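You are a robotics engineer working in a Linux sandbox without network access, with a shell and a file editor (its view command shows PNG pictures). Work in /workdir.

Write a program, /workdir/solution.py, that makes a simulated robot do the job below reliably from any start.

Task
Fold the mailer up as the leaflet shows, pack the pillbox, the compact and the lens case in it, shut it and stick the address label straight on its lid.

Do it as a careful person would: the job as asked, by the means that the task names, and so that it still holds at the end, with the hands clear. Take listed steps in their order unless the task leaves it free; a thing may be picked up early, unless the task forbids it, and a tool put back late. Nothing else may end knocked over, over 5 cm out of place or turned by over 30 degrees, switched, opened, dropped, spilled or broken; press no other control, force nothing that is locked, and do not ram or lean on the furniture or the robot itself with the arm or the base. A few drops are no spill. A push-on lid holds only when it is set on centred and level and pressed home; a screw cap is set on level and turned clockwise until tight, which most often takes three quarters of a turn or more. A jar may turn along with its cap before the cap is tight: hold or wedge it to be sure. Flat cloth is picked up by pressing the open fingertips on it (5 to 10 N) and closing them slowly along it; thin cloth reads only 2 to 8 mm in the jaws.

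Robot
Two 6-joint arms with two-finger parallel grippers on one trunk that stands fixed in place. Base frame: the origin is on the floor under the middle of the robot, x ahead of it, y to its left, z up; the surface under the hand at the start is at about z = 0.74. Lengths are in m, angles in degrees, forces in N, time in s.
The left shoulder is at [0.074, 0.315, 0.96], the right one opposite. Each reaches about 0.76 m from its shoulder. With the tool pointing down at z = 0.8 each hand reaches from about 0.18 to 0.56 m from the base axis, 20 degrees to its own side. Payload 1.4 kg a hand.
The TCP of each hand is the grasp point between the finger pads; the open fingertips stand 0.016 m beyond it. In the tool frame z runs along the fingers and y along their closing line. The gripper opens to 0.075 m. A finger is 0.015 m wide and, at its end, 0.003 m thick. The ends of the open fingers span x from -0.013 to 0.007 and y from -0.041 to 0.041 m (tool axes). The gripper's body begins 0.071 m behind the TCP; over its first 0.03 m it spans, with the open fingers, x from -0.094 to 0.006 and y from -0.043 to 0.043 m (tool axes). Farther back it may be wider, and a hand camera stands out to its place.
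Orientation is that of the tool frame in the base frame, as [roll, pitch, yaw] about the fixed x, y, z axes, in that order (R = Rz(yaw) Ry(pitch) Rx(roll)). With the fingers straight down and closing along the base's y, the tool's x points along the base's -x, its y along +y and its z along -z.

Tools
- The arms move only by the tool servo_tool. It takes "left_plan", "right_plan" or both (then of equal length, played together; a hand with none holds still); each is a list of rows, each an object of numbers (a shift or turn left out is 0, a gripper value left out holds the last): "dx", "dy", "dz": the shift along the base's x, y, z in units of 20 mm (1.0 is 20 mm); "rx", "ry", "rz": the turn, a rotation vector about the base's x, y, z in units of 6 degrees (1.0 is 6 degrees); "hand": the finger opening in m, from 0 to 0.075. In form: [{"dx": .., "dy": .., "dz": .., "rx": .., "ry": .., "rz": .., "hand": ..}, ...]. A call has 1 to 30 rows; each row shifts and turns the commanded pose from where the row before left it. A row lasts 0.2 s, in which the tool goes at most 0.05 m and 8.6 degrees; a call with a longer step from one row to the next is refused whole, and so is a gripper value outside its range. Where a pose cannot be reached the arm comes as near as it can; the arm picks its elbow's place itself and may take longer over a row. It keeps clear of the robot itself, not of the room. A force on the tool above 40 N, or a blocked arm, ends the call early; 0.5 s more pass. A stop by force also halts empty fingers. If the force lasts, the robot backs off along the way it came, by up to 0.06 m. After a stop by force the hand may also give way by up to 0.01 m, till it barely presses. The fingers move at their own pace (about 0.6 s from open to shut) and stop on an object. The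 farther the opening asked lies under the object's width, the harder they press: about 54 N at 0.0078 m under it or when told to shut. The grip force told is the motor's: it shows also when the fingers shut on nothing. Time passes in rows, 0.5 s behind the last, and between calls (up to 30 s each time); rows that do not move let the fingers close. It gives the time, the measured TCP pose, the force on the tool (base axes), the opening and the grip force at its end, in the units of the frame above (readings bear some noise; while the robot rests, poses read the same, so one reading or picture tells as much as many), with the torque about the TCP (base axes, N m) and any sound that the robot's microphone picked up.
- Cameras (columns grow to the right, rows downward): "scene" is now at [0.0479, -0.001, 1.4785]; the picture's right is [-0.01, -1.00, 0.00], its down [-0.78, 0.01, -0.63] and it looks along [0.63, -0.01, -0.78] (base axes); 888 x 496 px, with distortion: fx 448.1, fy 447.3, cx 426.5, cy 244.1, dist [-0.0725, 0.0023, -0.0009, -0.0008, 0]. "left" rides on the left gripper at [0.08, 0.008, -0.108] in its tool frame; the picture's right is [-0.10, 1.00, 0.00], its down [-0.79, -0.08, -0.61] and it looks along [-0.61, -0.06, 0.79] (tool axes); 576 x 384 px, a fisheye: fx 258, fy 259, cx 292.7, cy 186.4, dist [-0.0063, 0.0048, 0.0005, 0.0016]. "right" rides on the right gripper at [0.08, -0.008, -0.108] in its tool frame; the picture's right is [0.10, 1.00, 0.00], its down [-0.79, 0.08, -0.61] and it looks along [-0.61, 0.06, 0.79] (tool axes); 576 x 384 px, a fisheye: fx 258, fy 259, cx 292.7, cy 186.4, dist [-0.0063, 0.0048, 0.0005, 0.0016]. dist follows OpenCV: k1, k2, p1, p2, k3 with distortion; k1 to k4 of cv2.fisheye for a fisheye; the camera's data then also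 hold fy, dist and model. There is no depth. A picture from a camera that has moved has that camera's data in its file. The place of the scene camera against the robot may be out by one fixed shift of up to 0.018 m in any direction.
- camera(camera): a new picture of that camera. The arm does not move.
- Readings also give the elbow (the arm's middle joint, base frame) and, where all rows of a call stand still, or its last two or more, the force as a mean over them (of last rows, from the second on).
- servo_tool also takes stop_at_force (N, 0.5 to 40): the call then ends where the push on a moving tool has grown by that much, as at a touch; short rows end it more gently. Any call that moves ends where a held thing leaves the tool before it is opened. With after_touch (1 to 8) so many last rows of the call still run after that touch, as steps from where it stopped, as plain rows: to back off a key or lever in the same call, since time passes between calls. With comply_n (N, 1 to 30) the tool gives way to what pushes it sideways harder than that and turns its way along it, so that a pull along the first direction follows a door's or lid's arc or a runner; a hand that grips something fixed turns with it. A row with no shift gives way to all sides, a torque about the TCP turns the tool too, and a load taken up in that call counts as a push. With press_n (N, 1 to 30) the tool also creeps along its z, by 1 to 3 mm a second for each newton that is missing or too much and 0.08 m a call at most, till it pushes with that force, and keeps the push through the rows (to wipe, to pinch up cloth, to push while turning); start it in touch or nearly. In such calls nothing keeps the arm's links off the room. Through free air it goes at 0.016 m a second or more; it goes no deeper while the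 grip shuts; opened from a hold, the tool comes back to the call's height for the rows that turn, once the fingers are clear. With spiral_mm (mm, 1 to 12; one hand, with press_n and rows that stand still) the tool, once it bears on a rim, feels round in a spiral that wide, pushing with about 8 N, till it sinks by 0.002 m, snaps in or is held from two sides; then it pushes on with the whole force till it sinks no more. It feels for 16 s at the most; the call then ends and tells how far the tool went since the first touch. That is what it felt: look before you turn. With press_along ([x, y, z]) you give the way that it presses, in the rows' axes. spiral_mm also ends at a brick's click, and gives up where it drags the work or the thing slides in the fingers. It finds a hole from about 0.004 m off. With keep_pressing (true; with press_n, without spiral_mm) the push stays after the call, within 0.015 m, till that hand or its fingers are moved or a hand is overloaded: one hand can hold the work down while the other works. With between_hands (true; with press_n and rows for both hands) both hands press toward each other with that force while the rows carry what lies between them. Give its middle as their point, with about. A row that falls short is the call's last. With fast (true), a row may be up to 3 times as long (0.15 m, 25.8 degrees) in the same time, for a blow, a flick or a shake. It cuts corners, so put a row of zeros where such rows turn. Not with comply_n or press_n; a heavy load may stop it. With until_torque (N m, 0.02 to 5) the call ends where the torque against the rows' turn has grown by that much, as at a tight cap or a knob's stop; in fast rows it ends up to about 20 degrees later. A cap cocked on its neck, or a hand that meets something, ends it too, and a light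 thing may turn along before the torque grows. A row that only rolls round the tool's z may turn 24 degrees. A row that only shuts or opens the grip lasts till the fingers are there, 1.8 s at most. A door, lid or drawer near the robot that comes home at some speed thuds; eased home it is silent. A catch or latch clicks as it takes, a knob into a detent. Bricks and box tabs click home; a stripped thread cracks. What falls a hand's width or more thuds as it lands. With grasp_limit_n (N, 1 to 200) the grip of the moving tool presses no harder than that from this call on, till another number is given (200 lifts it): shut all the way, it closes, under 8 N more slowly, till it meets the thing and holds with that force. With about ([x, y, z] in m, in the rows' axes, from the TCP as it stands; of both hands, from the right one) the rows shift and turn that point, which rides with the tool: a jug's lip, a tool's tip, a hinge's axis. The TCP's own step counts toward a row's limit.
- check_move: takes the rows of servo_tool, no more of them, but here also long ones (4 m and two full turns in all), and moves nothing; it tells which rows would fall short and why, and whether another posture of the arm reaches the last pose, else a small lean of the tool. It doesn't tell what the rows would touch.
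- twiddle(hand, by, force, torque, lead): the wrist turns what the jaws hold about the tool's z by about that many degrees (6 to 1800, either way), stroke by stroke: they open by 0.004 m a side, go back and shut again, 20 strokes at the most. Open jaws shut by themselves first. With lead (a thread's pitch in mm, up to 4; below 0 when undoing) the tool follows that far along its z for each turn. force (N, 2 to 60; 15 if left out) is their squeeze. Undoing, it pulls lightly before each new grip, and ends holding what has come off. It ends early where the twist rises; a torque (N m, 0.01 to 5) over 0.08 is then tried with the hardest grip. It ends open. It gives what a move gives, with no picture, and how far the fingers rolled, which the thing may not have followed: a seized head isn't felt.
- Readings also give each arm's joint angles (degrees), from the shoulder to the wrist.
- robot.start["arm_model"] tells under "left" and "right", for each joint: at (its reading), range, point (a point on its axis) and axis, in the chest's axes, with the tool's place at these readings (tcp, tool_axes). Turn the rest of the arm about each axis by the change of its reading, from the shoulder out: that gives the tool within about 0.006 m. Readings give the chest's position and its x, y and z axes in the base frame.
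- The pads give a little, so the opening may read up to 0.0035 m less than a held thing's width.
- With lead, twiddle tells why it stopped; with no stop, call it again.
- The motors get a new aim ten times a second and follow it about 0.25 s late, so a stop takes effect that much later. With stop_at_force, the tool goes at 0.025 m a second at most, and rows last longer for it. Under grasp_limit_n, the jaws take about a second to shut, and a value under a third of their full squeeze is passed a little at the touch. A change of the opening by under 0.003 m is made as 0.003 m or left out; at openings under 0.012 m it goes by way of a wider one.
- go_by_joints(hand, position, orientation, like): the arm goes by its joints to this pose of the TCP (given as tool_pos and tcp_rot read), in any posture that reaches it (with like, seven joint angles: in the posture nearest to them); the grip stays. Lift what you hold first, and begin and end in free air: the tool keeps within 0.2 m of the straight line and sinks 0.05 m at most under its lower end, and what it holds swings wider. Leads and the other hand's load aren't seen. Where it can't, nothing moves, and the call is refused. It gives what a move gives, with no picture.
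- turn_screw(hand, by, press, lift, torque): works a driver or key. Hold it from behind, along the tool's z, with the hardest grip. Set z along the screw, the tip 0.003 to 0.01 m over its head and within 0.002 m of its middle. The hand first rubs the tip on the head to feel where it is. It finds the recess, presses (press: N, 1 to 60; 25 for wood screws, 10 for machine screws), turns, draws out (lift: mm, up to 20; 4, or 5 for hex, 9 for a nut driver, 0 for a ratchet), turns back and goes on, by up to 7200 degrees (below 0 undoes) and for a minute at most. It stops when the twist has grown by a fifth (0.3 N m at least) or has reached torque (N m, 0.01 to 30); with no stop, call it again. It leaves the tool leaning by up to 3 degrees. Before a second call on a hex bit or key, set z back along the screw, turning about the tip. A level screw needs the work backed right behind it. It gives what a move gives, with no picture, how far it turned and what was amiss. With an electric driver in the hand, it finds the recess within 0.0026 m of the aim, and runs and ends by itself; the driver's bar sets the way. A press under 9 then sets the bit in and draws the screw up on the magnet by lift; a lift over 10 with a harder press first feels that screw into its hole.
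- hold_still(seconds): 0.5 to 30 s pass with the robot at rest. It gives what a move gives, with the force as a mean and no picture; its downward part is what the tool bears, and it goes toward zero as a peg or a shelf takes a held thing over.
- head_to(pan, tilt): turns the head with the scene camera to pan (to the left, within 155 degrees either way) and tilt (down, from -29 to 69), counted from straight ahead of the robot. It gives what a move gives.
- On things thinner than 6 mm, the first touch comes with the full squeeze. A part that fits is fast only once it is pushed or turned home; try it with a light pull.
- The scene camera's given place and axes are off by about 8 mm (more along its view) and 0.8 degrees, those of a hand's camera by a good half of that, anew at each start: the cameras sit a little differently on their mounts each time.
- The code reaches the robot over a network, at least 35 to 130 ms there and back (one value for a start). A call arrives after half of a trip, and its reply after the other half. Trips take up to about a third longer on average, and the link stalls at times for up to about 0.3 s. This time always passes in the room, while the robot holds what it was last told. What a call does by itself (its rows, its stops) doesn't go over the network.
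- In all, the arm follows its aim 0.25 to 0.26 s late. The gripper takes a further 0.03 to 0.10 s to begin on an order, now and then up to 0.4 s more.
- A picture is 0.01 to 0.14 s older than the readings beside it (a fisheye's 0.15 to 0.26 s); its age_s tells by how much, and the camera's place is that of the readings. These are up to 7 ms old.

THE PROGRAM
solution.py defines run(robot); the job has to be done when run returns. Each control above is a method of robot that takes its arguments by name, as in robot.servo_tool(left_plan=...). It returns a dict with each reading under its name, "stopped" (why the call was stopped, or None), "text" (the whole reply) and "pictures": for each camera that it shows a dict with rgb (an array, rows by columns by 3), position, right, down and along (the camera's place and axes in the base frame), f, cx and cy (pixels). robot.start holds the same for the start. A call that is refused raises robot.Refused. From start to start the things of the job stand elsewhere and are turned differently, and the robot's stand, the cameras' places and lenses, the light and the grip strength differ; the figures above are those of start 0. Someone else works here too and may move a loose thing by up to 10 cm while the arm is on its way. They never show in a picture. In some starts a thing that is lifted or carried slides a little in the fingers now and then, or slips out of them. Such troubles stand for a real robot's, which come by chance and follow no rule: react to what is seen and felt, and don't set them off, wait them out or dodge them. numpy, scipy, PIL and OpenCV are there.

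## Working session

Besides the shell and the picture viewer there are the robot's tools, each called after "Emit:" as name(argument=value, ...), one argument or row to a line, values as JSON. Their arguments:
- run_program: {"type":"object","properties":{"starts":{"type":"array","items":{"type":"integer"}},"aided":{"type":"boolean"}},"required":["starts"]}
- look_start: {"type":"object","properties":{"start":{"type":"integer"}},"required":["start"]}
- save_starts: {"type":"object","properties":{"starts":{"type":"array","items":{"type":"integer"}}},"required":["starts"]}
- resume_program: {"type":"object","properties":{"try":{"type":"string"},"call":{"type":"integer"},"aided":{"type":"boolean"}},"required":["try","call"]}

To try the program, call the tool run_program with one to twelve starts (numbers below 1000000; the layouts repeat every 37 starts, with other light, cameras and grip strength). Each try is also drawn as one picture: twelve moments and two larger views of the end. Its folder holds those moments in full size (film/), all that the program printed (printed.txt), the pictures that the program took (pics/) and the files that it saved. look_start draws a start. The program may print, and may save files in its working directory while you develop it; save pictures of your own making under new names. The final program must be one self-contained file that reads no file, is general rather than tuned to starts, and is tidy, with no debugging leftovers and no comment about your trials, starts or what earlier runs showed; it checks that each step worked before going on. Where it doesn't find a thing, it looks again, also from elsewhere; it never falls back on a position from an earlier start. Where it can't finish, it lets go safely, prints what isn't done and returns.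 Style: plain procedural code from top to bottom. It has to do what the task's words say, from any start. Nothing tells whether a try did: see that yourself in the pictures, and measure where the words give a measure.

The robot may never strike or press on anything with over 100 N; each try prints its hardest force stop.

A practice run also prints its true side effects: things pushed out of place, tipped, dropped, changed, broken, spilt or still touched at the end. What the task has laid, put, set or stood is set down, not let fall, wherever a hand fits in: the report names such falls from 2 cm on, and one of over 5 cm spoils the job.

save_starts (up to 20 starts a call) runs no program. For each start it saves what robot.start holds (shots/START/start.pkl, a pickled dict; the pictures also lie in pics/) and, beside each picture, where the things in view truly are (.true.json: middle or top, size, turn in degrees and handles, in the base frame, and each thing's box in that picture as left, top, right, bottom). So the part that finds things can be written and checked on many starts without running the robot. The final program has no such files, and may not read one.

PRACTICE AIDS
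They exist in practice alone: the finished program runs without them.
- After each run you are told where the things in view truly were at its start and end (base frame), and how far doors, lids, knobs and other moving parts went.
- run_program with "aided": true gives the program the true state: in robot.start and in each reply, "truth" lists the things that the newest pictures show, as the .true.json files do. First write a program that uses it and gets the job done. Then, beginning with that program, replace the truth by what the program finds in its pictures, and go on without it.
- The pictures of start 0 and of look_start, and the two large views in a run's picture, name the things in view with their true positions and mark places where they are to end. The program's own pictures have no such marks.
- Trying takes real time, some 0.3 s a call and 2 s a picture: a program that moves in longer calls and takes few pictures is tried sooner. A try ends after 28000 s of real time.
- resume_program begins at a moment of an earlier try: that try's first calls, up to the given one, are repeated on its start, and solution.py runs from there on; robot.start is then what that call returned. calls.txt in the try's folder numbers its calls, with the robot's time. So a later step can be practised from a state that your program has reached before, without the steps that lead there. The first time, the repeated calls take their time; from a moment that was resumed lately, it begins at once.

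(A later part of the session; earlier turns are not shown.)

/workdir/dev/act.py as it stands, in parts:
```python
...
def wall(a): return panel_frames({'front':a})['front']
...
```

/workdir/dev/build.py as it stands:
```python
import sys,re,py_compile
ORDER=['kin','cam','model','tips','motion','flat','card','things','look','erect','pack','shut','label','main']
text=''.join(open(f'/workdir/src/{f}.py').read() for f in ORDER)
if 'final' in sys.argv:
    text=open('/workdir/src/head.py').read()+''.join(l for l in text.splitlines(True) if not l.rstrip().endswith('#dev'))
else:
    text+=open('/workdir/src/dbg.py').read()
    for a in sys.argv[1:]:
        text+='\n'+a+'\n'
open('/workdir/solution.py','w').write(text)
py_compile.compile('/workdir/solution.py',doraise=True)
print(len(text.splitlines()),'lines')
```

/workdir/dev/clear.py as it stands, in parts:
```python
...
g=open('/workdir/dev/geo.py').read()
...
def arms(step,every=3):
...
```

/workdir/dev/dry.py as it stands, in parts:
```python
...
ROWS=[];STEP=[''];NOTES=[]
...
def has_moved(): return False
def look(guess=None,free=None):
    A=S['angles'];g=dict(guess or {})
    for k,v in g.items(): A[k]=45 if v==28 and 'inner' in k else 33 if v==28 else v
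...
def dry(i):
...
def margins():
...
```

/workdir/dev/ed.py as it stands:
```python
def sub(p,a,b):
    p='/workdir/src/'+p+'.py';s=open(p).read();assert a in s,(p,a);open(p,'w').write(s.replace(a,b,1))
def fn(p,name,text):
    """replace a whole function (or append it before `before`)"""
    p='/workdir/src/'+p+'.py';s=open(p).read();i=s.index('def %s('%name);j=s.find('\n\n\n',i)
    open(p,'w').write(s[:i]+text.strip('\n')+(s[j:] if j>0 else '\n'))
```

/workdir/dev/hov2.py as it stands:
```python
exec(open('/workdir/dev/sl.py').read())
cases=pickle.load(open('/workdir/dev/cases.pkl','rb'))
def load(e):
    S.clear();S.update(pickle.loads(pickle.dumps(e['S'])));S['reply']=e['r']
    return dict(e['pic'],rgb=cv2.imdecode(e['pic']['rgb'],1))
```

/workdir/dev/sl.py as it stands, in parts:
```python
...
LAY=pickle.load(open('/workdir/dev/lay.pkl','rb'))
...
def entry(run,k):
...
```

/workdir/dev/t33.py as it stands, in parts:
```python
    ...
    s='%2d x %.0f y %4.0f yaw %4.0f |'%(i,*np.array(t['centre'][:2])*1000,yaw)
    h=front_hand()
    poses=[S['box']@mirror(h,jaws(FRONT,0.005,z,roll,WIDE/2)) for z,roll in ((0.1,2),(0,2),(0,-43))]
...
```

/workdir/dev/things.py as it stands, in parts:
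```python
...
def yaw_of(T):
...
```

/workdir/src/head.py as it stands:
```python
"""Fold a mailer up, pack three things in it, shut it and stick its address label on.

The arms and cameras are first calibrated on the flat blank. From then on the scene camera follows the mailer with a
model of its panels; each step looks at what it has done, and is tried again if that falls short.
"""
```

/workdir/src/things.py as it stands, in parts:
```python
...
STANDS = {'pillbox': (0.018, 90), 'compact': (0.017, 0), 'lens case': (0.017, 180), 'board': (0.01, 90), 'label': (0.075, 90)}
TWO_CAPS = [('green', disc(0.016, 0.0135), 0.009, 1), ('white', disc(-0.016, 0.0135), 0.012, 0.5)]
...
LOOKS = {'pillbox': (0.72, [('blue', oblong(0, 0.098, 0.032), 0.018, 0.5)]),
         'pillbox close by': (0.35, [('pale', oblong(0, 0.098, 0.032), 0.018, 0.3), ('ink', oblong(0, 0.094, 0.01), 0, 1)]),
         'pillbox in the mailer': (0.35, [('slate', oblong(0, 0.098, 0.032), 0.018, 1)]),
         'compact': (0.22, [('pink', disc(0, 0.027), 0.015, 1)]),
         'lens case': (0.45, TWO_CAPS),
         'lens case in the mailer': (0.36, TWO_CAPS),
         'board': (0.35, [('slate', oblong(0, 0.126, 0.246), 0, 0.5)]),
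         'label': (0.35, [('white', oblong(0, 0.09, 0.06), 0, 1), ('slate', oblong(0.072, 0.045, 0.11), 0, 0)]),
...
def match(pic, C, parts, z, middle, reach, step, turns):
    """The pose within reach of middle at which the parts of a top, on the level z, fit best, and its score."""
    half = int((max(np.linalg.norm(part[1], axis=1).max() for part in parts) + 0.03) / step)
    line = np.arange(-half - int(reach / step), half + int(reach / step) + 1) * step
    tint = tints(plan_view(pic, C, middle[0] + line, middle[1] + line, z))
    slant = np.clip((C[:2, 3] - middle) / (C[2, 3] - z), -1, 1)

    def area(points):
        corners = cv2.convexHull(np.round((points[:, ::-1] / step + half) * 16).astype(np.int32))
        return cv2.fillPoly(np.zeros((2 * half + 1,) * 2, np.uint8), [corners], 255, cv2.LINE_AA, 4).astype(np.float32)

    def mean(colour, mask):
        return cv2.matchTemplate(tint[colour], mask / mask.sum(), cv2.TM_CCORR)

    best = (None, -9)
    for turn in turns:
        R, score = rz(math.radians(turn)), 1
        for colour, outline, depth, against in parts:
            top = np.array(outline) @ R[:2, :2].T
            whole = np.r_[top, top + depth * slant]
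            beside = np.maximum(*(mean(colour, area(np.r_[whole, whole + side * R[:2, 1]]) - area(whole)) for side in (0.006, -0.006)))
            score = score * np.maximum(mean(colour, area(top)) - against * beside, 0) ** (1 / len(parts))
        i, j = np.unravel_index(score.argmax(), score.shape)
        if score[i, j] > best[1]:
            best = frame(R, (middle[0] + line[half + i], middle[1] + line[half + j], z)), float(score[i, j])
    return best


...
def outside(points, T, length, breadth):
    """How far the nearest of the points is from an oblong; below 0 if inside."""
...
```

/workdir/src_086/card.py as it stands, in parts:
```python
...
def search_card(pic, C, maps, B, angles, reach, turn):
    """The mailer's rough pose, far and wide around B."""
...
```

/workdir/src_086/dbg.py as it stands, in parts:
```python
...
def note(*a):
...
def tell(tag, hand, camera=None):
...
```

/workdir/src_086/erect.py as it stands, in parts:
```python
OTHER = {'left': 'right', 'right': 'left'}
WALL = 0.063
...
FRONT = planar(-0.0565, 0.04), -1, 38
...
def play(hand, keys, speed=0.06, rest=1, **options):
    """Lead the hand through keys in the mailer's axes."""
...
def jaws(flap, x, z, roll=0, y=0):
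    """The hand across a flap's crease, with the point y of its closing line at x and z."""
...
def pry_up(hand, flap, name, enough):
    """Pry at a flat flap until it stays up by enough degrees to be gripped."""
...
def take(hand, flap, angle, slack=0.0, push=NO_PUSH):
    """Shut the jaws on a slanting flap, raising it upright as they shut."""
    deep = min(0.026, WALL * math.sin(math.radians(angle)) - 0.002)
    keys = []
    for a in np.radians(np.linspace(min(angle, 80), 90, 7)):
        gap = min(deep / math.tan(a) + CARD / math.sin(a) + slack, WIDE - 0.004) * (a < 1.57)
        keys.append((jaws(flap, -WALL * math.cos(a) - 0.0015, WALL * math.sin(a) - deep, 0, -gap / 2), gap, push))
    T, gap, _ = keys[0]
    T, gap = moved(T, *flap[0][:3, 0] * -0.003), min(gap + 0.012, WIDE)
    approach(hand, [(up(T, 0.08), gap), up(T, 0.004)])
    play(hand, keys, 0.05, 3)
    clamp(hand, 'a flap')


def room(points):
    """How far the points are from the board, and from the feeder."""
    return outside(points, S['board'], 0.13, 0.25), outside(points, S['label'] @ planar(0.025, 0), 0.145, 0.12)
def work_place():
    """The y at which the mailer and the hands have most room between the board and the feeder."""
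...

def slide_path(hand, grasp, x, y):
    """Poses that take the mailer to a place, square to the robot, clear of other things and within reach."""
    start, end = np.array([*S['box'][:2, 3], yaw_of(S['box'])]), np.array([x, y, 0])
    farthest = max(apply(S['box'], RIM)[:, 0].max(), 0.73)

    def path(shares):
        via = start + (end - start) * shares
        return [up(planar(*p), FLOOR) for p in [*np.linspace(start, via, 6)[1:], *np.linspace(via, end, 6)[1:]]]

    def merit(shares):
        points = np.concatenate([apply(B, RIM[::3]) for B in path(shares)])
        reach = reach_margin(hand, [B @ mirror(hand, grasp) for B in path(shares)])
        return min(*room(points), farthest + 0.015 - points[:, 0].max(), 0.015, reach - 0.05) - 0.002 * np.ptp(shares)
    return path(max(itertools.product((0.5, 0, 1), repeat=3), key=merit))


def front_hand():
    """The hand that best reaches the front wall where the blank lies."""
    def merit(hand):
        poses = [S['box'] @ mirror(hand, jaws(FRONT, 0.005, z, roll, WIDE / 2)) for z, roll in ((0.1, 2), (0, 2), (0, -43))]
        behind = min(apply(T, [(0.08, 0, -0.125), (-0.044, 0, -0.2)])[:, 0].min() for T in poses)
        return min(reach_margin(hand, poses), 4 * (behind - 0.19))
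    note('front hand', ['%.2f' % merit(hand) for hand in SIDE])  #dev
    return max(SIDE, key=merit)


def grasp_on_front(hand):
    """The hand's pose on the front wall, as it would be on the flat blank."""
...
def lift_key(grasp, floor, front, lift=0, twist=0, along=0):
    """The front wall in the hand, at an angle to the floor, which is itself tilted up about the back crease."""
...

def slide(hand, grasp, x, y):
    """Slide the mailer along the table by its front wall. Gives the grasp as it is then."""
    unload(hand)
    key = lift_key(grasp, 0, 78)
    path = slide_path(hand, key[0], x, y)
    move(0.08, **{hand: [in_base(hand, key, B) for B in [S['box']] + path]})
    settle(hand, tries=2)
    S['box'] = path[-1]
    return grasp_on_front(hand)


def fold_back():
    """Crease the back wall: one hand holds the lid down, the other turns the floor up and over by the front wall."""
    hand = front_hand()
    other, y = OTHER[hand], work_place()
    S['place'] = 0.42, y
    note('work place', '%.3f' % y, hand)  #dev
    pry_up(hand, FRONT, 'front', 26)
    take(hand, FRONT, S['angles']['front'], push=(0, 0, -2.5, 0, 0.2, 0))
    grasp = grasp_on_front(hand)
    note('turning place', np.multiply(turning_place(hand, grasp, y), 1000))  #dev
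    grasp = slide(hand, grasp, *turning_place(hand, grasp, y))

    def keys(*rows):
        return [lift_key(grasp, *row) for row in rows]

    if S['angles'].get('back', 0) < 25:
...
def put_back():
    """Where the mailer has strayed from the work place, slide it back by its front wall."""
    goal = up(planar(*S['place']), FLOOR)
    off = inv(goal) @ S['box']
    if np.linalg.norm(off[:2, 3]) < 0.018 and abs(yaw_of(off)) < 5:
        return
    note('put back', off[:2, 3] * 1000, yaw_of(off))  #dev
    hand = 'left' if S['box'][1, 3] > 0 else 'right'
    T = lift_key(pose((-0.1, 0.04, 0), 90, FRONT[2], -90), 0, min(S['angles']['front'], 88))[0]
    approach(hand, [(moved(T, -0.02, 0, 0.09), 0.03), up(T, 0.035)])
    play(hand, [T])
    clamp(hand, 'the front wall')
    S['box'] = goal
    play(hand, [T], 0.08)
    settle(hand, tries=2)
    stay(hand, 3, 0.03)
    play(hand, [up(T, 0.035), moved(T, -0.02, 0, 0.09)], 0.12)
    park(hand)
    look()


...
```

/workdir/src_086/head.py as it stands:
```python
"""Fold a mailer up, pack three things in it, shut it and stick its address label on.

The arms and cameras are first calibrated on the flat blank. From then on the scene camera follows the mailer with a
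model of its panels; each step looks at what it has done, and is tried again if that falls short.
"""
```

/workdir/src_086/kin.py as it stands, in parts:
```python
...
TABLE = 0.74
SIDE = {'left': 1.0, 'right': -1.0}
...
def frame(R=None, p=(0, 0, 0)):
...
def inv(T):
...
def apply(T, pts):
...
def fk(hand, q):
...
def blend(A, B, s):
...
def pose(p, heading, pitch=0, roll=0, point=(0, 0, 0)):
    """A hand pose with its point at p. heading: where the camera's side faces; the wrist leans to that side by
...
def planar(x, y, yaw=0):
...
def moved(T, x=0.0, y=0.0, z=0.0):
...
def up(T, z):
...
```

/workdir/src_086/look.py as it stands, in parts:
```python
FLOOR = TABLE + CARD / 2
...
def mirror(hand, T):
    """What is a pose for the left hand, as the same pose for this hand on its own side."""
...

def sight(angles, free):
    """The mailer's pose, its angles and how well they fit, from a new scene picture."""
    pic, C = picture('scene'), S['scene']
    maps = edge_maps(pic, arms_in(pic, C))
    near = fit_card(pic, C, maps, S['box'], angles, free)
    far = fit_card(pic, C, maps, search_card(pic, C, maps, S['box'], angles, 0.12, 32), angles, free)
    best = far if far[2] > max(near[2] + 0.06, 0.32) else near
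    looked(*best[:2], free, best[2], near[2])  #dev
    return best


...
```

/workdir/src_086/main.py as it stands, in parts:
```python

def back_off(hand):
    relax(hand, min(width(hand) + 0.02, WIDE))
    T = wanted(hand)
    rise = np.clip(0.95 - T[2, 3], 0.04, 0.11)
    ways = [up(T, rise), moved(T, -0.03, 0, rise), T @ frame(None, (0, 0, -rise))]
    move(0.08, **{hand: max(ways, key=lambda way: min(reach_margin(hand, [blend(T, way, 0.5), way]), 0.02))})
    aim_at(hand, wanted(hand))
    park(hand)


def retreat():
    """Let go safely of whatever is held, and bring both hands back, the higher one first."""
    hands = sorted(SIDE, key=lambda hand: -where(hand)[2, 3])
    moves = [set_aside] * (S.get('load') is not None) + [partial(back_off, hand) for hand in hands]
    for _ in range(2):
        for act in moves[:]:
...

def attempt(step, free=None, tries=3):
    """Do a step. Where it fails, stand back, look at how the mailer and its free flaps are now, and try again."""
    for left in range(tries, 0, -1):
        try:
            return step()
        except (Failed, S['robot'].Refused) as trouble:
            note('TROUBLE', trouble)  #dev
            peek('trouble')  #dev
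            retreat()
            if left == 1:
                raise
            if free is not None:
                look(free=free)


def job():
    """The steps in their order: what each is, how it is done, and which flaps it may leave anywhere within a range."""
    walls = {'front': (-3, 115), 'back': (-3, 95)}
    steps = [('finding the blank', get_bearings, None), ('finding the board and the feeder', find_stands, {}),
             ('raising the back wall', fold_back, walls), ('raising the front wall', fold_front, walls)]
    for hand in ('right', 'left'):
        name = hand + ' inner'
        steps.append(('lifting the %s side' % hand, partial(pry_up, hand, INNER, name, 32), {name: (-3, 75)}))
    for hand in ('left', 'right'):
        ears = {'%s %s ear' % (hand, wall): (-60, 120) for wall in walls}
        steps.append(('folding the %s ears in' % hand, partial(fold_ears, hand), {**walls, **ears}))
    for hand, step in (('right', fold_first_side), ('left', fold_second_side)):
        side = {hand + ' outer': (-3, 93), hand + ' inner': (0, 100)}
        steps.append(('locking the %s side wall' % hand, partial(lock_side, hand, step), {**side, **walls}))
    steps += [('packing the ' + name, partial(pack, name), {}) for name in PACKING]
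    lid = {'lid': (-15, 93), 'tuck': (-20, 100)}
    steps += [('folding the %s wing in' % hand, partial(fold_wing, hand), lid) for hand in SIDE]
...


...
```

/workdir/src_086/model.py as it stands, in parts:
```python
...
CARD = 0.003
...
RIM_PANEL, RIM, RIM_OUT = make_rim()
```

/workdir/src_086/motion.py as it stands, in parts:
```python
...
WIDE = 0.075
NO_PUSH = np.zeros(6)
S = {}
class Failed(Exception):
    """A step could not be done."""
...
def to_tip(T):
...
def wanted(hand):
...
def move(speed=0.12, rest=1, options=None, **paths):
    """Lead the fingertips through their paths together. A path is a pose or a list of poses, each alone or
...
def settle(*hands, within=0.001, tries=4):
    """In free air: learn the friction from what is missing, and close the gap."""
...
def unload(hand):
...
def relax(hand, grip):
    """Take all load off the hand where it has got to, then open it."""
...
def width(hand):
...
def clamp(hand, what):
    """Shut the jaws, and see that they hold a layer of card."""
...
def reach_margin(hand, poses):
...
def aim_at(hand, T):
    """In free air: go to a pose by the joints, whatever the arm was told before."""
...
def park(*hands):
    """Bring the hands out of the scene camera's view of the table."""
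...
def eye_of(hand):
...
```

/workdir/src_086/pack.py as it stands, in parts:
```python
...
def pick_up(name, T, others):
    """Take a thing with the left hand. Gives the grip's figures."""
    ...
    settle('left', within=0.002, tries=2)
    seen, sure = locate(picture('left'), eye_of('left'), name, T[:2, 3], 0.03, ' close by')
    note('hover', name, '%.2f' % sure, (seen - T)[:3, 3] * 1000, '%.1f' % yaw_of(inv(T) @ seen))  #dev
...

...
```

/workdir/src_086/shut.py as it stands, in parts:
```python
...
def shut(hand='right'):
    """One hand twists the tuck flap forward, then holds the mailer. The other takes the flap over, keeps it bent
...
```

```bash
cd /workdir && python3 - <<'E'
exec(open('/workdir/dev/ed.py').read())
fn('erect','slide_path','''
def on_blank(hand, B):
    """The fingertips on the hand's side of the flat blank, with the hand leaning toward its shoulder."""
    p = apply(B, (0.03, 0.17 * SIDE[hand], 0.002))
    x, y = (0.06, 0.3 * SIDE[hand]) - p[:2]
    return pose(p, math.degrees(math.atan2(y, x)), np.clip(110 * (math.hypot(x, y) - 0.3), 5, 38))


def drag_path(x, y):
    """Poses that take the blank to a place, square to the robot, clear of other things and within reach."""
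    start, end = np.array([*S['box'][:2, 3], yaw_of(S['box'])]), np.array([x, y, 0])
    farthest = max(apply(S['box'], RIM)[:, 0].max(), 0.71)

    def path(shares):
        via = start + (end - start) * shares
        return [up(planar(*p), FLOOR) for p in [*np.linspace(start, via, 6)[1:], *np.linspace(via, end, 6)[1:]]]

    def merit(shares):
        points = np.concatenate([apply(B, RIM[::3]) for B in path(shares)])
        reach = min(reach_margin(hand, [on_blank(hand, B) for B in path(shares)]) for hand in SIDE)
        return min(*room(points), farthest + 0.015 - points[:, 0].max(), 0.015, reach - 0.05) - 0.002 * np.ptp(shares)
    return path(max(itertools.product((0.5, 0, 1), repeat=3), key=merit))


def lies_at(x, y, within):
    return math.hypot(*S['box'][:2, 3] - (x, y)) < within and abs(yaw_of(S['box'])) < 5


def lay_square():
    """Drag the blank square before the robot, with the fingertips of both hands on it."""
    S['place'] = 0.42, work_place()
    note('work place', '%.3f' % S['place'][1])  #dev
    goal = 0.405, S['place'][1]
    if not lies_at(*goal, 0.02):
        path = drag_path(*goal)
        start = {hand: on_blank(hand, S['box']) for hand in SIDE}
        move(0.15, **{hand: [(up(T, 0.1), 0.0), up(T, 0.016)] for hand, T in start.items()})
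        settle(*SIDE, tries=2)
        move(0.03, **{hand: [T, (None, None, (0, 0, -6))] for hand, T in start.items()})
        tell('pressed', 'left', 'scene')  #dev
        move(0.06, **{hand: [on_blank(hand, B) for B in path] for hand in SIDE})
        tell('dragged', 'right', 'scene')  #dev
        move(0.06, **{hand: [(None, None, NO_PUSH), up(wanted(hand), 0.01), up(wanted(hand), 0.1)] for hand in SIDE})
        park(*SIDE)
        S['box'] = path[-1]
        look(wide=True)
    if not lies_at(*goal, 0.02):
        raise Failed('the blank does not lie square')
''')
fn('erect','front_hand','''
def front_hand():
    """The hand that best reaches the front wall where the blank lies."""
    def merit(hand):
        return reach_margin(hand, [S['box'] @ mirror(hand, jaws(FRONT, 0.005, z, roll, WIDE / 2)) for z, roll in ((0.1, 2), (0, 2), (0, -43))])
    note('front hand', ['%.2f' % merit(hand) for hand in SIDE])  #dev
    return max(SIDE, key=merit)
''')
fn('erect','slide','''
def slide(hand, grasp, x, y):
    """Slide the mailer along the table by its front wall. Gives the grasp as it is then."""
    unload(hand)
    play(hand, [lift_key(grasp, 0, 78)], rest=0)
    S['box'] = up(planar(x, y), FLOOR)
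    play(hand, [lift_key(grasp, 0, 78)], 0.08)
    settle(hand, tries=2)
    return grasp_on_front(hand)
''')
sub('erect',"""    other, y = OTHER[hand], work_place()
    S['place'] = 0.42, y
    note('work place', '%.3f' % y, hand)  #dev
    pry_up(hand, FRONT, 'front', 26)
""","""    other, y = OTHER[hand], S['place'][1]
    pry_up(hand, FRONT, 'front', 30)
""")
sub('erect',"""    goal = up(planar(*S['place']), FLOOR)
    off = inv(goal) @ S['box']
    if np.linalg.norm(off[:2, 3]) < 0.018 and abs(yaw_of(off)) < 5:
        return
    note('put back', off[:2, 3] * 1000, yaw_of(off))  #dev
""","""    if lies_at(*S['place'], 0.018):
        return
    note('put back', (S['box'][:2, 3] - S['place']) * 1000, yaw_of(S['box']))  #dev
""")
sub('erect',"""    S['box'] = goal
""","""    S['box'] = up(planar(*S['place']), FLOOR)
""")
sub('erect',"""    play(hand, keys, 0.05, 3)
    clamp(hand, 'a flap')
""","""    play(hand, keys, 0.05, 3)
    note('shut to', width(hand), S['reply'][hand + '_grip_force'])  #dev
    if width(hand) > 0.0026:
        play(hand, [(jaws(flap, (deep - WALL) * 0.28 - 0.0015, (WALL - deep) * 0.96, 16), None, np.divide(push, 2))], rest=3)
    clamp(hand, 'a flap')
""")
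sub('erect','''"""Shut the jaws on a slanting flap, raising it upright as they shut."""''','''"""Shut the jaws on a slanting flap, raising it upright as they shut. Where it holds them apart, lean back with it."""''')
sub('look',"def sight(angles, free):","def sight(angles, free, wide=False):")
sub('look',"search_card(pic, C, maps, S['box'], angles, 0.12, 32)","search_card(pic, C, maps, S['box'], angles, *((0.3, 88) if wide else (0.12, 32)))")
fn('look','look','''
def look(guess=None, free=None, wide=False):
    """Update the mailer's pose, and those of its angles that are free within a range."""
    for wide in (wide, True):
        B, angles, fit = sight({**S['angles'], **(guess or {})}, free or {}, wide)
        if fit > 0.22:
            S.update(box=B, angles=angles)
            return
    raise Failed('the mailer is not to be seen')
''')
sub('main',"""             ('raising the back wall'""","""             ('laying the blank square', lay_square, {}), ('raising the back wall'""")
fn('main','back_off','''
def back_off(hand):
    """Open the hand and take it up and away; where the robot's body or the other arm is in the way, first aside."""
    for aside in ((0, 0, 0), (0.03, 0, 0.015), (0, 0.03 * SIDE[hand], 0.015)):
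        relax(hand, min(width(hand) + 0.02, WIDE))
        T = moved(wanted(hand), *aside)
        rise = np.clip(0.95 - T[2, 3], 0.04, 0.11)
        ways = [up(T, rise), moved(T, -0.03, 0, rise), T @ frame(None, (0, 0, -rise))]
        with contextlib.suppress(Failed):
            move(0.18, 0, **{hand: T})
            move(0.08, **{hand: max(ways, key=lambda way: min(reach_margin(hand, [blend(T, way, 0.5), way]), 0.02))})
            aim_at(hand, wanted(hand))
            return park(hand)
    raise Failed('the %s hand is stuck' % hand)
''')
# things
sub('things',"""         'lens case in the mailer': (0.36, TWO_CAPS),
""","""         'lens case close by': (0.3, TWO_CAPS),
         'lens case in the mailer': (0.36, TWO_CAPS),
""")
sub('things',"(C[2, 3] - z), -1, 1)","(C[2, 3] - z), -2, 2)")
sub('things',"""            score = score * np.maximum(mean(colour, area(top)) - against * beside, 0) ** (1 / len(parts))""",
"""            within = 0.85 * mean(colour, area(top)) + 0.15 * mean(colour, area(whole))
            score = score * np.maximum(within - against * beside, 0) ** (1 / len(parts))""")
fn('things','find','''
def find(pic, C, name, base, middle, reach, how='', yaw=None):
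    """Pose of the top of a thing that stands on the level base, and how sure that is (1 is sure enough).
    With a yaw, the thing is known to be turned about so."""
    (height, turn), (least, parts) = STANDS[name], LOOKS.get(name + how, LOOKS[name])
    turns = np.arange(-turn, turn + 1, 6) if yaw is None or not turn else yaw + np.arange(-6, 7, 6)
    T, _ = match(pic, C, parts, base + height, middle, reach, 0.003, turns)
    turns = yaw_of(T) + (np.arange(-6, 6.1, 0.5) if turn else np.zeros(1))
    T, score = match(pic, C, parts, base + height, T[:2, 3], 0.008, 0.001, turns)
    return T, score / least
''')
fn('things','locate','''
def locate(pic, C, name, middle, reach, how='', yaw=None):
    """Find a thing; a small one may stand on the board or on the table."""
    if name not in ('board', 'label'):
        T, sure = find(pic, C, name, TABLE + STANDS['board'][0], middle, reach, how, yaw)
        if outside(T[:3, 3], S['board'], 0.13, 0.25) < 0:
            return T, sure
        middle, reach = T[:2, 3], 0.02
    return find(pic, C, name, TABLE, middle, reach, how, yaw)
''')
sub('pack',"0.03, ' close by')","0.03, ' close by', yaw_of(T))")
E
cat > dev/t34.py <<'E'
exec(open('/workdir/dev/hov2.py').read())
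import collections
old={};exec(open('/workdir/src_086/things.py').read(),dict(globals()),old)
G=dict(globals());exec(open('/workdir/src_086/things.py').read(),G)
R=collections.defaultdict(list);seen=set()
for run,k,kind,name,e,T in cases:
    if run<'083': continue
    key=(run,kind,name)
    if kind=='spot' and key in seen: continue
    seen.add(key)
    pic=load(e);C=S['scene'] if e['cam']=='scene' else eye_of(e['cam']);G['S']=S
    if kind=='hover':
        P=S[name];a=G['locate'](pic,C,name,P[:2,3],0.03,' close by');b=locate(pic,C,name,P[:2,3],0.03,' close by',None if name=='label' else yaw_of(P))
    elif kind=='spot':
        m=T[:2,3]+(0.02,0.01);a=G['locate'](pic,C,name,m,0.1);b=locate(pic,C,name,m,0.1);P=T
    else:
        a=G['find'](pic,C,name,TABLE+CARD,S['box'][:2,3],0.06,' in the mailer');b=find(pic,C,name,TABLE+CARD,S['box'][:2,3],0.06,' in the mailer');P=T
    dy=(yaw_of(inv(T)@b[0])+90)%180-90
    R[kind,name].append((a[1],b[1],np.linalg.norm((a[0]-b[0])[:2,3])*1000,abs(dy)*(name!='compact')))
    if kind=='hover' and name=='lens case' or R[kind,name][-1][2]>3: print(run,k,kind,name,'%.2f %.2f'%(a[1],b[1]),'new-prior',(b[0]-P)[:2,3]*1000,'old-prior',(a[0]-P)[:2,3]*1000,'yaw err %.0f'%dy)
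for k,v in R.items():
    v=np.array(v);print(k,len(v),'old min %.2f new min %.2f  shift max %.1f yaw err max %.0f'%(v[:,0].min(),v[:,1].min(),v[:,2].max(),v[:,3].max()))
E
python3 dev/t34.py
```

```text
083_start38 96 hover lens case 2.06 2.99 new-prior [-1.  7.] old-prior [-1.  7.] yaw err -0
083_start54 100 hover lens case 1.62 2.38 new-prior [0. 2.] old-prior [-1.  1.] yaw err 4
086_start112 97 hover lens case 1.99 2.88 new-prior [-1.  8.] old-prior [-1.  8.] yaw err -0
086_start128 77 spot compact 3.37 3.32 new-prior [-1.  3.] old-prior [-4.  2.] yaw err -32
086_start128 104 hover lens case 1.66 2.45 new-prior [1. 0.] old-prior [1. 0.] yaw err 3
086_start130 97 hover lens case 1.91 2.77 new-prior [-6.  4.] old-prior [-6.  4.] yaw err -2
086_start143 100 hover lens case 1.90 2.76 new-prior [-5.  7.] old-prior [-5.  8.] yaw err 0
087_start118 95 hover lens case 1.37 2.10 new-prior [-1.  1.] old-prior [22. -8.] yaw err 8
087_start118 101 hover lens case 1.37 2.02 new-prior [2. 1.] old-prior [24. -9.] yaw err 8
087_start118 107 hover lens case 1.41 2.07 new-prior [1. 1.] old-prior [0. 1.] yaw err 9
087_start120 100 hover lens case 1.89 2.76 new-prior [-4.  5.] old-prior [-4.  5.] yaw err -3
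087_start133 94 hover lens case 1.41 2.12 new-prior [-5. -1.] old-prior [22. 10.] yaw err 6
087_start134 100 hover lens case 1.83 2.67 new-prior [9. 0.] old-prior [9. 0.] yaw err -4
087_start138 100 hover compact 2.62 2.64 new-prior [13.  2.] old-prior [3. 3.] yaw err -74
087_start138 108 hover lens case 1.14 1.98 new-prior [11. -4.] old-prior [  4. -30.] yaw err -16
087_start138 114 hover lens case 1.09 1.88 new-prior [13. -5.] old-prior [ 18. -28.] yaw err -10
087_start138 120 hover lens case 1.06 1.73 new-prior [17. -5.] old-prior [ 28. -28.] yaw err -6
087_start147 104 hover lens case 1.32 1.69 new-prior [0. 2.] old-prior [  3. -29.] yaw err -4
087_start147 110 hover lens case 1.32 1.68 new-prior [-2.  2.] old-prior [  2. -29.] yaw err -4
087_start147 116 hover lens case 1.33 1.67 new-prior [-2.  2.] old-prior [  1. -30.] yaw err -4
('spot', 'label') 21 old min 1.44 new min 1.44  shift max 0.0 yaw err max 3
('spot', 'pillbox') 12 old min 1.22 new min 1.18  shift max 1.4 yaw err max 4
('spot', 'compact') 12 old min 3.24 new min 3.21  shift max 3.2 yaw err max 0
('spot', 'lens case') 12 old min 2.00 new min 1.97  shift max 1.4 yaw err max 6
('hover', 'pillbox') 16 old min 1.50 new min 1.48  shift max 1.0 yaw err max 2
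('packed', 'pillbox') 12 old min 1.89 new min 1.86  shift max 1.4 yaw err max 5
('hover', 'compact') 14 old min 2.18 new min 2.14  shift max 10.0 yaw err max 0
('packed', 'compact') 12 old min 1.78 new min 1.75  shift max 1.0 yaw err max 0
('hover', 'lens case') 18 old min 1.06 new min 1.67  shift max 32.1 yaw err max 16
('packed', 'lens case') 10 old min 1.20 new min 1.49  shift max 0.0 yaw err max 6
('hover', 'label') 13 old min 1.59 new min 1.59  shift max 0.0 yaw err max 4
```

```bash
cd /workdir && cat > dev/t35.py <<'E'
exec(open('/workdir/dev/clear.py').read())
def look(guess=None,free=None,wide=False):
    A=S['angles'];g=dict(guess or {})
    for k,v in g.items(): A[k]=45 if v==28 and 'inner' in k else 33 if v==28 else v
_job=job
def job(): return _job()[:4]
for i in range(37):
    out=dry(i)
    R=[r for r in ROWS if r[0]=='laying the blank square']
    if not R: print(i,'no drag');continue
    cam=min((apply(fk(h,r[1][h][0]),(0.08,0,-0.108)) for r in R for h in SIDE if apply(fk(h,r[1][h][0]),(0.08,0,-0.108))[2]<0.9),key=lambda p:p[0])
    low=[r for r in R if to_tip(fk('left',r[1]['left'][0]))[2,3]<0.76]
    rm=min(min(room(np.array([apply(to_tip(fk(h,r[1][h][0])),p) for p in ((0,0,0),(0.08,0,-0.125),(-0.094,0.04,-0.087),(-0.094,-0.04,-0.087))]))[1] for h in SIDE) for r in low)
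    print(i,'yaw %.0f'%((LAY[i]['mailer']['yaw']+180)%180-90),out[1:],[n[1:] for n in NOTES],{k[:8]:round(float(v),2) for k,v in margins().items()},'cam',(cam*1000).round(),'feeder %.0f'%(rm*1000),arms('laying the blank square',4)[:3])
E
sed -i 's/^def look(guess=None,free=None):/def look(guess=None,free=None,wide=False):/' dev/dry.py; head -5 dev/reach.py; python3 dev/t35.py 2>&1 | cut -c1-250
```

```text
__name__='x'
exec(open('/workdir/dev/dry.py').read())
def run_steps(x,y,yaw,first='lifting the right side',skip=('packing',)):
    start(0);ROWS.clear()
    S.update(box=up(planar(x,y,yaw),FLOOR),angles={'back':62,'front':90},place=(x,y))
0 yaw 1 [] [('0.020',), (['0.40', '0.46'],), (array([365.,  20.]),)] {'finding ': 0.34, 'laying t': 0.34, 'raising ': 0.25} cam [339. 218. 895.] feeder 97 (200.0, 'rail', 'rail')
Traceback (most recent call last):
  File "/workdir/dev/t35.py", line 8, in <module>
    out=dry(i)
  File "<string>", line 60, in dry
  File "<string>", line 14, in start
TypeError: 'list' object is not callable
```

```bash
cd /workdir && sed -i 's/    R=\[r for/    RR=[r for/; s/if not R:/if not RR:/; s/for r in R for/for r in RR for/; s/for r in R if/for r in RR if/' dev/t35.py && python3 dev/t35.py 2>&1 | cut -c1-250; awk '/===== packing the compact/{p=1} /===== packing the lens/{p=0} p' runs/087_start138/log.txt | cut -c1-150 | grep -v "look\|spot"
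```

```text
0 yaw 1 [] [('0.020',), (['0.40', '0.46'],), (array([365.,  20.]),)] {'finding ': 0.34, 'laying t': 0.34, 'raising ': 0.25} cam [339. 218. 895.] feeder 97 (200.0, 'rail', 'rail')
1 yaw 55 [] [('-0.070',), (['0.51', '0.32'],), (array([350., -70.]),)] {'finding ': 0.34, 'laying t': 0.34, 'raising ': 0.19} cam [248.  94. 854.] feeder 169 (129.1, 'm5', 'fore')
2 yaw -52 [] [('0.005',), (['0.42', '0.44'],), (array([365.,  10.]),)] {'finding ': 0.34, 'laying t': 0.34, 'raising ': 0.3} cam [ 253. -168.  871.] feeder 107 (139.2, 'j4', 'm5')
3 yaw -7 [] [('0.020',), (['0.40', '0.46'],), (array([365.,  20.]),)] {'finding ': 0.34, 'laying t': 0.34, 'raising ': 0.25} cam [339. 218. 852.] feeder 102 (200.0, 'rail', 'rail')
4 yaw 27 [] [('-0.070',), (['0.51', '0.32'],), (array([350., -70.]),)] {'finding ': 0.34, 'laying t': 0.34, 'raising ': 0.19} cam [324.  30. 834.] feeder 73 (192.4, 'm5', 'j4')
5 yaw 24 [] [('-0.050',), (['0.49', '0.35'],), (array([365., -40.]),)] {'finding ': 0.34, 'laying t': 0.34, 'raising ': 0.13} cam [289. 196. 865.] feeder 153 (187.4, 'm5', 'rail')
6 yaw -6 [] [('0.070',), (['0.32', '0.51'],), (array([350.,  70.]),)] {'finding ': 0.34, 'laying t': 0.34, 'raising ': 0.19} cam [338. 255. 875.] feeder 93 (206.8, 'rail', 'rail')
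7 yaw -27 [] [('0.000',), (['0.43', '0.43'],), (array([365.,   0.]),)] {'finding ': 0.34, 'laying t': 0.34, 'raising ': 0.34} cam [ 309. -283.  876.] feeder 47 (199.3, 'rail', 'rail')
8 yaw -14 [] [('0.055',), (['0.35', '0.50'],), (array([365.,  40.]),)] {'finding ': 0.34, 'laying t': 0.34, 'raising ': 0.13} cam [338. 244. 886.] feeder 82 (203.9, 'rail', 'rail')
9 yaw -6 [] [('-0.040',), (['0.48', '0.37'],), (array([365., -40.]),)] {'finding ': 0.34, 'laying t': 0.34, 'raising ': 0.13} cam [ 320. -283.  875.] feeder 92 (201.9, 'rail', 'rail')
10 yaw -59 [] [('-0.025',), (['0.46', '0.39'],), (array([365., -20.]),)] {'finding ': 0.34, 'laying t': 0.06, 'raising ': 0.25} cam [ 247. -234.  871.] feeder 205 (147.3, 'j4', 'm5')
11 yaw -16 [] [('0.000',), (['0.43', '0.43'],), (array([365.,   0.]),)] {'finding ': 0.34, 'laying t': 0.34, 'raising ': 0.34} cam [339. 203. 861.] feeder 40 (199.3, 'rail', 'rail')
12 yaw 60 [] [('-0.020',), (['0.46', '0.40'],), (array([365., -20.]),)] {'finding ': 0.34, 'laying t': 0.34, 'raising ': 0.25} cam [222. 132. 860.] feeder 111 (128.3, 'm5', 'j4')
13 yaw 3 [] [('0.065',), (['0.33', '0.51'],), (array([350.,  70.]),)] {'finding ': 0.34, 'laying t': 0.34, 'raising ': 0.19} cam [338. 252. 854.] feeder 103 (205.8, 'rail', 'rail')
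14 yaw 16 [] [('0.015',), (['0.41', '0.45'],), (array([365.,  20.]),)] {'finding ': 0.34, 'laying t': 0.34, 'raising ': 0.25} cam [269. 243. 860.] feeder 74 (195.5, 'rail', 'rail')
15 yaw -11 [] [('0.000',), (['0.43', '0.43'],), (array([365.,   0.]),)] {'finding ': 0.34, 'laying t': 0.34, 'raising ': 0.34} cam [ 310. -235.  875.] feeder 89 (198.4, 'rail', 'rail')
16 yaw 32 [] [('-0.040',), (['0.48', '0.37'],), (array([365., -40.]),)] {'finding ': 0.34, 'laying t': 0.34, 'raising ': 0.13} cam [282. 139. 856.] feeder 125 (177.9, 'm5', 'rail')
17 yaw -4 [] [('0.000',), (['0.43', '0.43'],), (array([365.,   0.]),)] {'finding ': 0.34, 'laying t': 0.34, 'raising ': 0.34} cam [ 339. -203.  851.] feeder 121 (199.3, 'rail', 'rail')
18 yaw 14 [] [('0.000',), (['0.43', '0.43'],), (array([365.,   0.]),)] {'finding ': 0.34, 'laying t': 0.34, 'raising ': 0.34} cam [317. 241. 858.] feeder 128 (199.3, 'rail', 'rail')
19 yaw -16 [] [('-0.070',), (['0.51', '0.32'],), (array([350., -70.]),)] {'finding ': 0.34, 'laying t': 0.34, 'raising ': 0.19} cam [ 285. -283.  860.] feeder 79 (204.5, 'rail', 'rail')
20 yaw -23 [] [('-0.065',), (['0.51', '0.33'],), (array([335., -70.]),)] {'finding ': 0.34, 'laying t': 0.34, 'raising ': 0.34} cam [ 284. -268.  876.] feeder 152 (202.3, 'rail', 'rail')
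21 yaw -15 [] [('0.000',), (['0.43', '0.43'],), (array([365.,   0.]),)] {'finding ': 0.34, 'laying t': 0.34, 'raising ': 0.34} cam [ 274. -203.  876.] feeder 174 (188.9, 'rail', 'm5')
22 yaw 4 [] [('-0.020',), (['0.46', '0.40'],), (array([365., -20.]),)] {'finding ': 0.34, 'laying t': 0.34, 'raising ': 0.25} cam [299. 206. 876.] feeder 77 (190.5, 'rail', 'rail')
23 yaw 14 [] [('0.000',), (['0.43', '0.43'],), (array([365.,   0.]),)] {'finding ': 0.34, 'laying t': 0.34, 'raising ': 0.34} cam [282. 235. 865.] feeder 106 (195.6, 'rail', 'rail')
24 yaw 19 [] [('-0.070',), (['0.51', '0.32'],), (array([350., -70.]),)] {'finding ': 0.34, 'laying t': 0.34, 'raising ': 0.19} cam [235. 185. 860.] feeder 166 (182.5, 'm5', 'rail')
25 yaw 15 [] [('-0.070',), (['0.51', '0.32'],), (array([350., -70.]),)] {'finding ': 0.34, 'laying t': 0.34, 'raising ': 0.19} cam [300. 148. 897.] feeder 112 (199.8, 'm5', 'rail')
26 yaw -36 [] [('0.055',), (['0.35', '0.50'],), (array([365.,  40.]),)] {'finding ': 0.34, 'laying t': 0.34, 'raising ': 0.13} cam [ 278. -140.  867.] feeder 120 (169.7, 'j4', 'm5')
27 yaw 14 [] [('0.015',), (['0.41', '0.45'],), (array([365.,  20.]),)] {'finding ': 0.34, 'laying t': 0.34, 'raising ': 0.25} cam [332. 286. 867.] feeder 101 (199.7, 'rail', 'rail')
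28 yaw -41 [] [('0.025',), (['0.39', '0.46'],), (array([365.,  30.]),)] {'finding ': 0.34, 'laying t': 0.34, 'raising ': 0.2} cam [ 205. -168.  860.] feeder 106 (162.3, 'j4', 'm5')
29 yaw 1 [] [('0.030',), (['0.38', '0.47'],), (array([365.,  30.]),)] {'finding ': 0.34, 'laying t': 0.34, 'raising ': 0.2} cam [339. 226. 852.] feeder 48 (200.6, 'rail', 'rail')
30 yaw -13 [] [('0.000',), (['0.43', '0.43'],), (array([365.,   0.]),)] {'finding ': 0.34, 'laying t': 0.34, 'raising ': 0.34} cam [ 334. -197.  867.] feeder 99 (199.3, 'rail', 'rail')
31 yaw -7 [] [('0.045',), (['0.36', '0.49'],), (array([365.,  40.]),)] {'finding ': 0.34, 'laying t': 0.34, 'raising ': 0.13} cam [338. 237. 863.] feeder 92 (202.5, 'rail', 'rail')
32 yaw 27 [] [('-0.045',), (['0.49', '0.36'],), (array([365., -40.]),)] {'finding ': 0.34, 'laying t': 0.34, 'raising ': 0.13} cam [317. 115. 845.] feeder 130 (193.2, 'rail', 'rail')
33 yaw 17 [] [('0.060',), (['0.34', '0.50'],), (array([350.,  60.]),)] {'finding ': 0.34, 'laying t': 0.34, 'raising ': 0.26} cam [325. 234. 900.] feeder 81 (203.9, 'rail', 'rail')
34 yaw -2 [] [('0.000',), (['0.43', '0.43'],), (array([365.,   0.]),)] {'finding ': 0.34, 'laying t': 0.34, 'raising ': 0.34} cam [ 339. -203.  872.] feeder 111 (199.3, 'rail', 'rail')
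35 yaw -64 [] [('0.005',), (['0.42', '0.44'],), (array([365.,  10.]),)] {'finding ': 0.34, 'laying t': 0.04, 'raising ': 0.3} cam [ 293. -132.  897.] feeder 108 (109.3, 'j4', 'm5')
36 yaw 55 [] [('0.000',), (['0.43', '0.43'],), (array([365.,   0.]),)] {'finding ': 0.34, 'laying t': 0.34, 'raising ': 0.34} cam [261. 172. 876.] feeder 141 (133.0, 'm5', 'j4')
476/826 ===== packing the compact 00:46:49
482/832 hover compact 2.41 [5. 1. 0.] 0.0
489/842 gripped compact 0.0549 26 True
491/845 SAID stopped in row 7 (left hand): the held thing left the tool; the commanded pose is now the measured one
493/851 TROUBLE the compact has slipped from the fingers
494/851   pic 89 scene trouble |
511/873 hover compact 2.77 [0. 3. 0.] 0.0
518/882 gripped compact 0.0549 26 True
519/884 SAID stopped in row 4 (left hand): the held thing left the tool; the commanded pose is now the measured one
522/891 TROUBLE the compact has slipped from the fingers
523/891   pic 95 scene trouble |
542/915 hover compact 2.62 [3. 3. 0.] 0.0
547/922 gripped compact 0.0559 26 True
554/933   pic 102 left held |
562/943 packed compact 1.81 [-7.8 30.3] -2.35 out -14.2
```

```bash
cd /workdir && python3 dev/pics.py 087_start138 3 1 88 94 100 89:150,100,726,484 95:150,100,726,484 102; grep -h "gripped compact" runs/08*/log.txt | cut -d' ' -f4 | tr '\n' ' '; python3 - <<'E'
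exec(open('/workdir/dev/sl.py').read())
for k in (88,89,94,95,100):
    e,_=entry('087_start138',k)
    print(k,[(t['name'],t['centre'],t['tilt']) for t in e['truth'] if t['name'] in('compact','lost property board')])
E
```

```text
0.055 0.0551 0.0551 0.0551 0.0543 0.0543 0.0546 0.055 0.0544 0.0544 0.0549 0.0549 0.0559 0.0545 88 [('compact', [0.622, 0.35, 0.758], 0), ('lost property board', [0.627, 0.349, 0.745], 0)]
89 [('compact', [0.559, 0.303, 0.758], 0)]
94 [('compact', [0.559, 0.303, 0.758], 0), ('lost property board', [0.627, 0.349, 0.745], 0)]
95 [('compact', [0.553, 0.275, 0.754], 13)]
100 [('compact', [0.553, 0.275, 0.754], 13), ('lost property board', [0.627, 0.349, 0.745], 0)]
```

View /tmp/a.png

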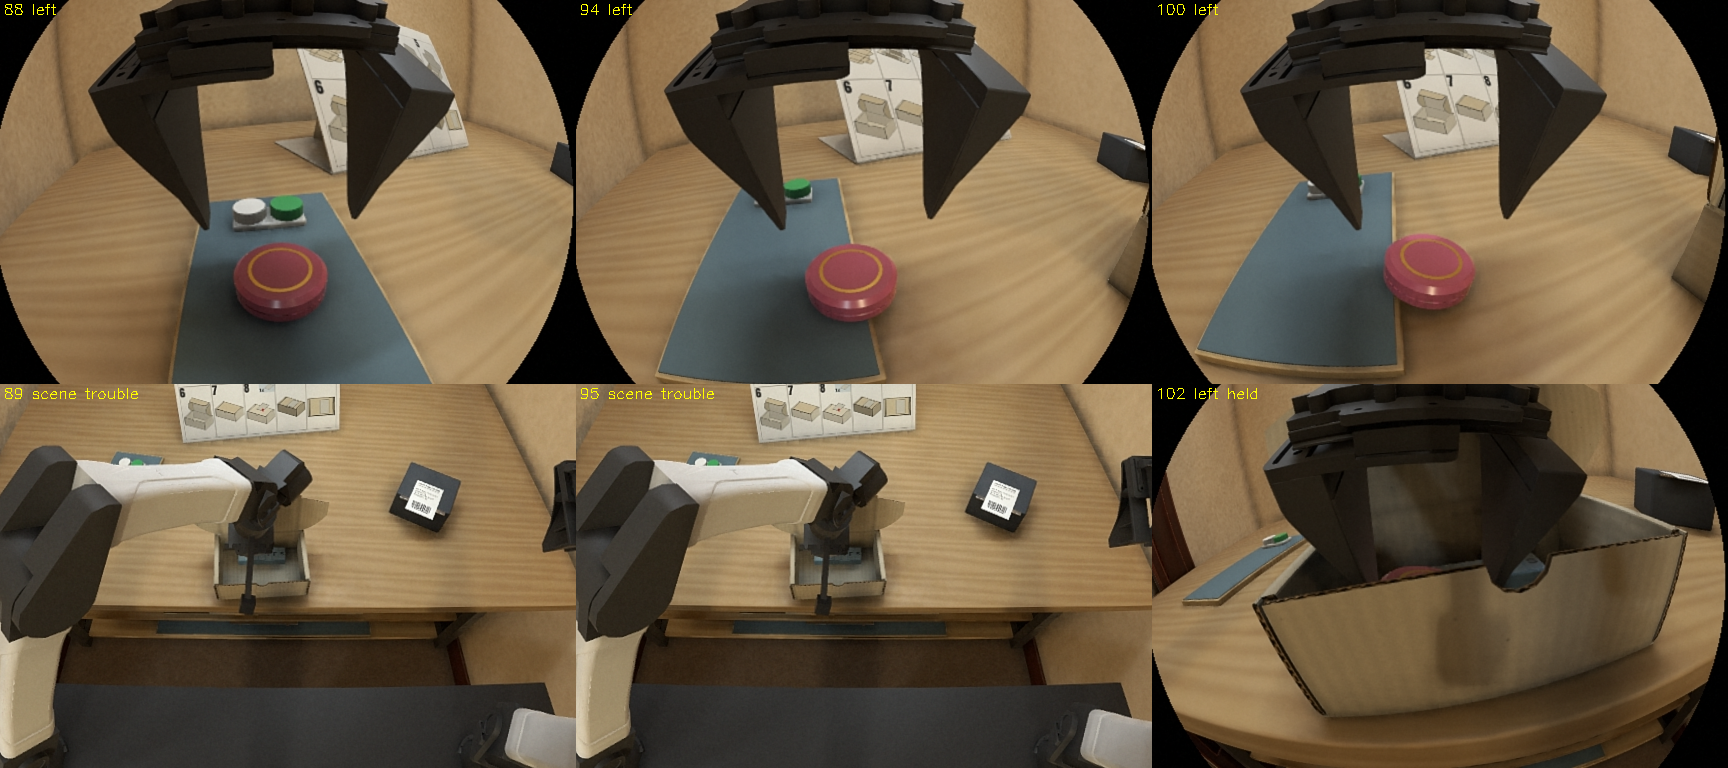

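```bash
cd /workdir && python3 - <<'E'
exec(open('/workdir/dev/ed.py').read())
sub('erect',"x, y = (0.06, 0.3 * SIDE[hand]) - p[:2]","x, y = (0.17, 0.3 * SIDE[hand]) - p[:2]")
sub('erect',"np.clip(110 * (math.hypot(x, y) - 0.3), 5, 38))","np.clip(125 * (math.hypot(x, y) - 0.21), 5, 40))")
sub('erect',"with the hand leaning toward its shoulder","with the hand leaning toward its arm")
sub('main',"def attempt(step, free=None, tries=3):","def attempt(step, free=None, tries=5):")
E
sed -i 's/for i in range(37):/for i in (1,2,4,7,10,11,12,24,28,29,35,36):/' dev/t35.py; python3 dev/t35.py | cut -c1-250 | sed 's/\[(.*)\]//'; python3 dev/build.py "DEV['stop']='lifting the right side'"
```

```text
1 yaw 55 []  {'finding ': 0.34, 'laying t': 0.34, 'raising ': 0.19} cam [265. 116. 847.] feeder 175 (144.4, 'm5', 'fore')
2 yaw -52 []  {'finding ': 0.34, 'laying t': 0.34, 'raising ': 0.3} cam [ 268. -186.  876.] feeder 118 (139.2, 'j4', 'm5')
4 yaw 27 []  {'finding ': 0.34, 'laying t': 0.34, 'raising ': 0.19} cam [337.  50. 828.] feeder 70 (200.8, 'rail', 'rail')
7 yaw -27 []  {'finding ': 0.34, 'laying t': 0.34, 'raising ': 0.34} cam [ 309. -286.  860.] feeder 50 (186.6, 'rail', 'rail')
10 yaw -59 []  {'finding ': 0.34, 'laying t': 0.06, 'raising ': 0.25} cam [ 255. -250.  876.] feeder 205 (151.0, 'j4', 'm5')
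11 yaw -16 []  {'finding ': 0.34, 'laying t': 0.34, 'raising ': 0.34} cam [344. 215. 861.] feeder 45 (186.6, 'rail', 'rail')
12 yaw 60 []  {'finding ': 0.34, 'laying t': 0.34, 'raising ': 0.25} cam [244. 150. 869.] feeder 102 (133.2, 'm5', 'j4')
24 yaw 19 []  {'finding ': 0.34, 'laying t': 0.34, 'raising ': 0.19} cam [252. 204. 871.] feeder 159 (171.4, 'm5', 'rail')
28 yaw -41 []  {'finding ': 0.34, 'laying t': 0.34, 'raising ': 0.2} cam [ 230. -187.  876.] feeder 91 (161.9, 'j4', 'm5')
29 yaw 1 []  {'finding ': 0.34, 'laying t': 0.34, 'raising ': 0.2} cam [343. 235. 886.] feeder 38 (188.7, 'rail', 'rail')
35 yaw -64 []  {'finding ': 0.34, 'laying t': 0.06, 'raising ': 0.3} cam [ 304. -151.  849.] feeder 117 (120.2, 'j4', 'm5')
36 yaw 55 []  {'finding ': 0.34, 'laying t': 0.34, 'raising ': 0.34} cam [275. 189. 876.] feeder 129 (133.5, 'm5', 'j4')
2190 lines
```

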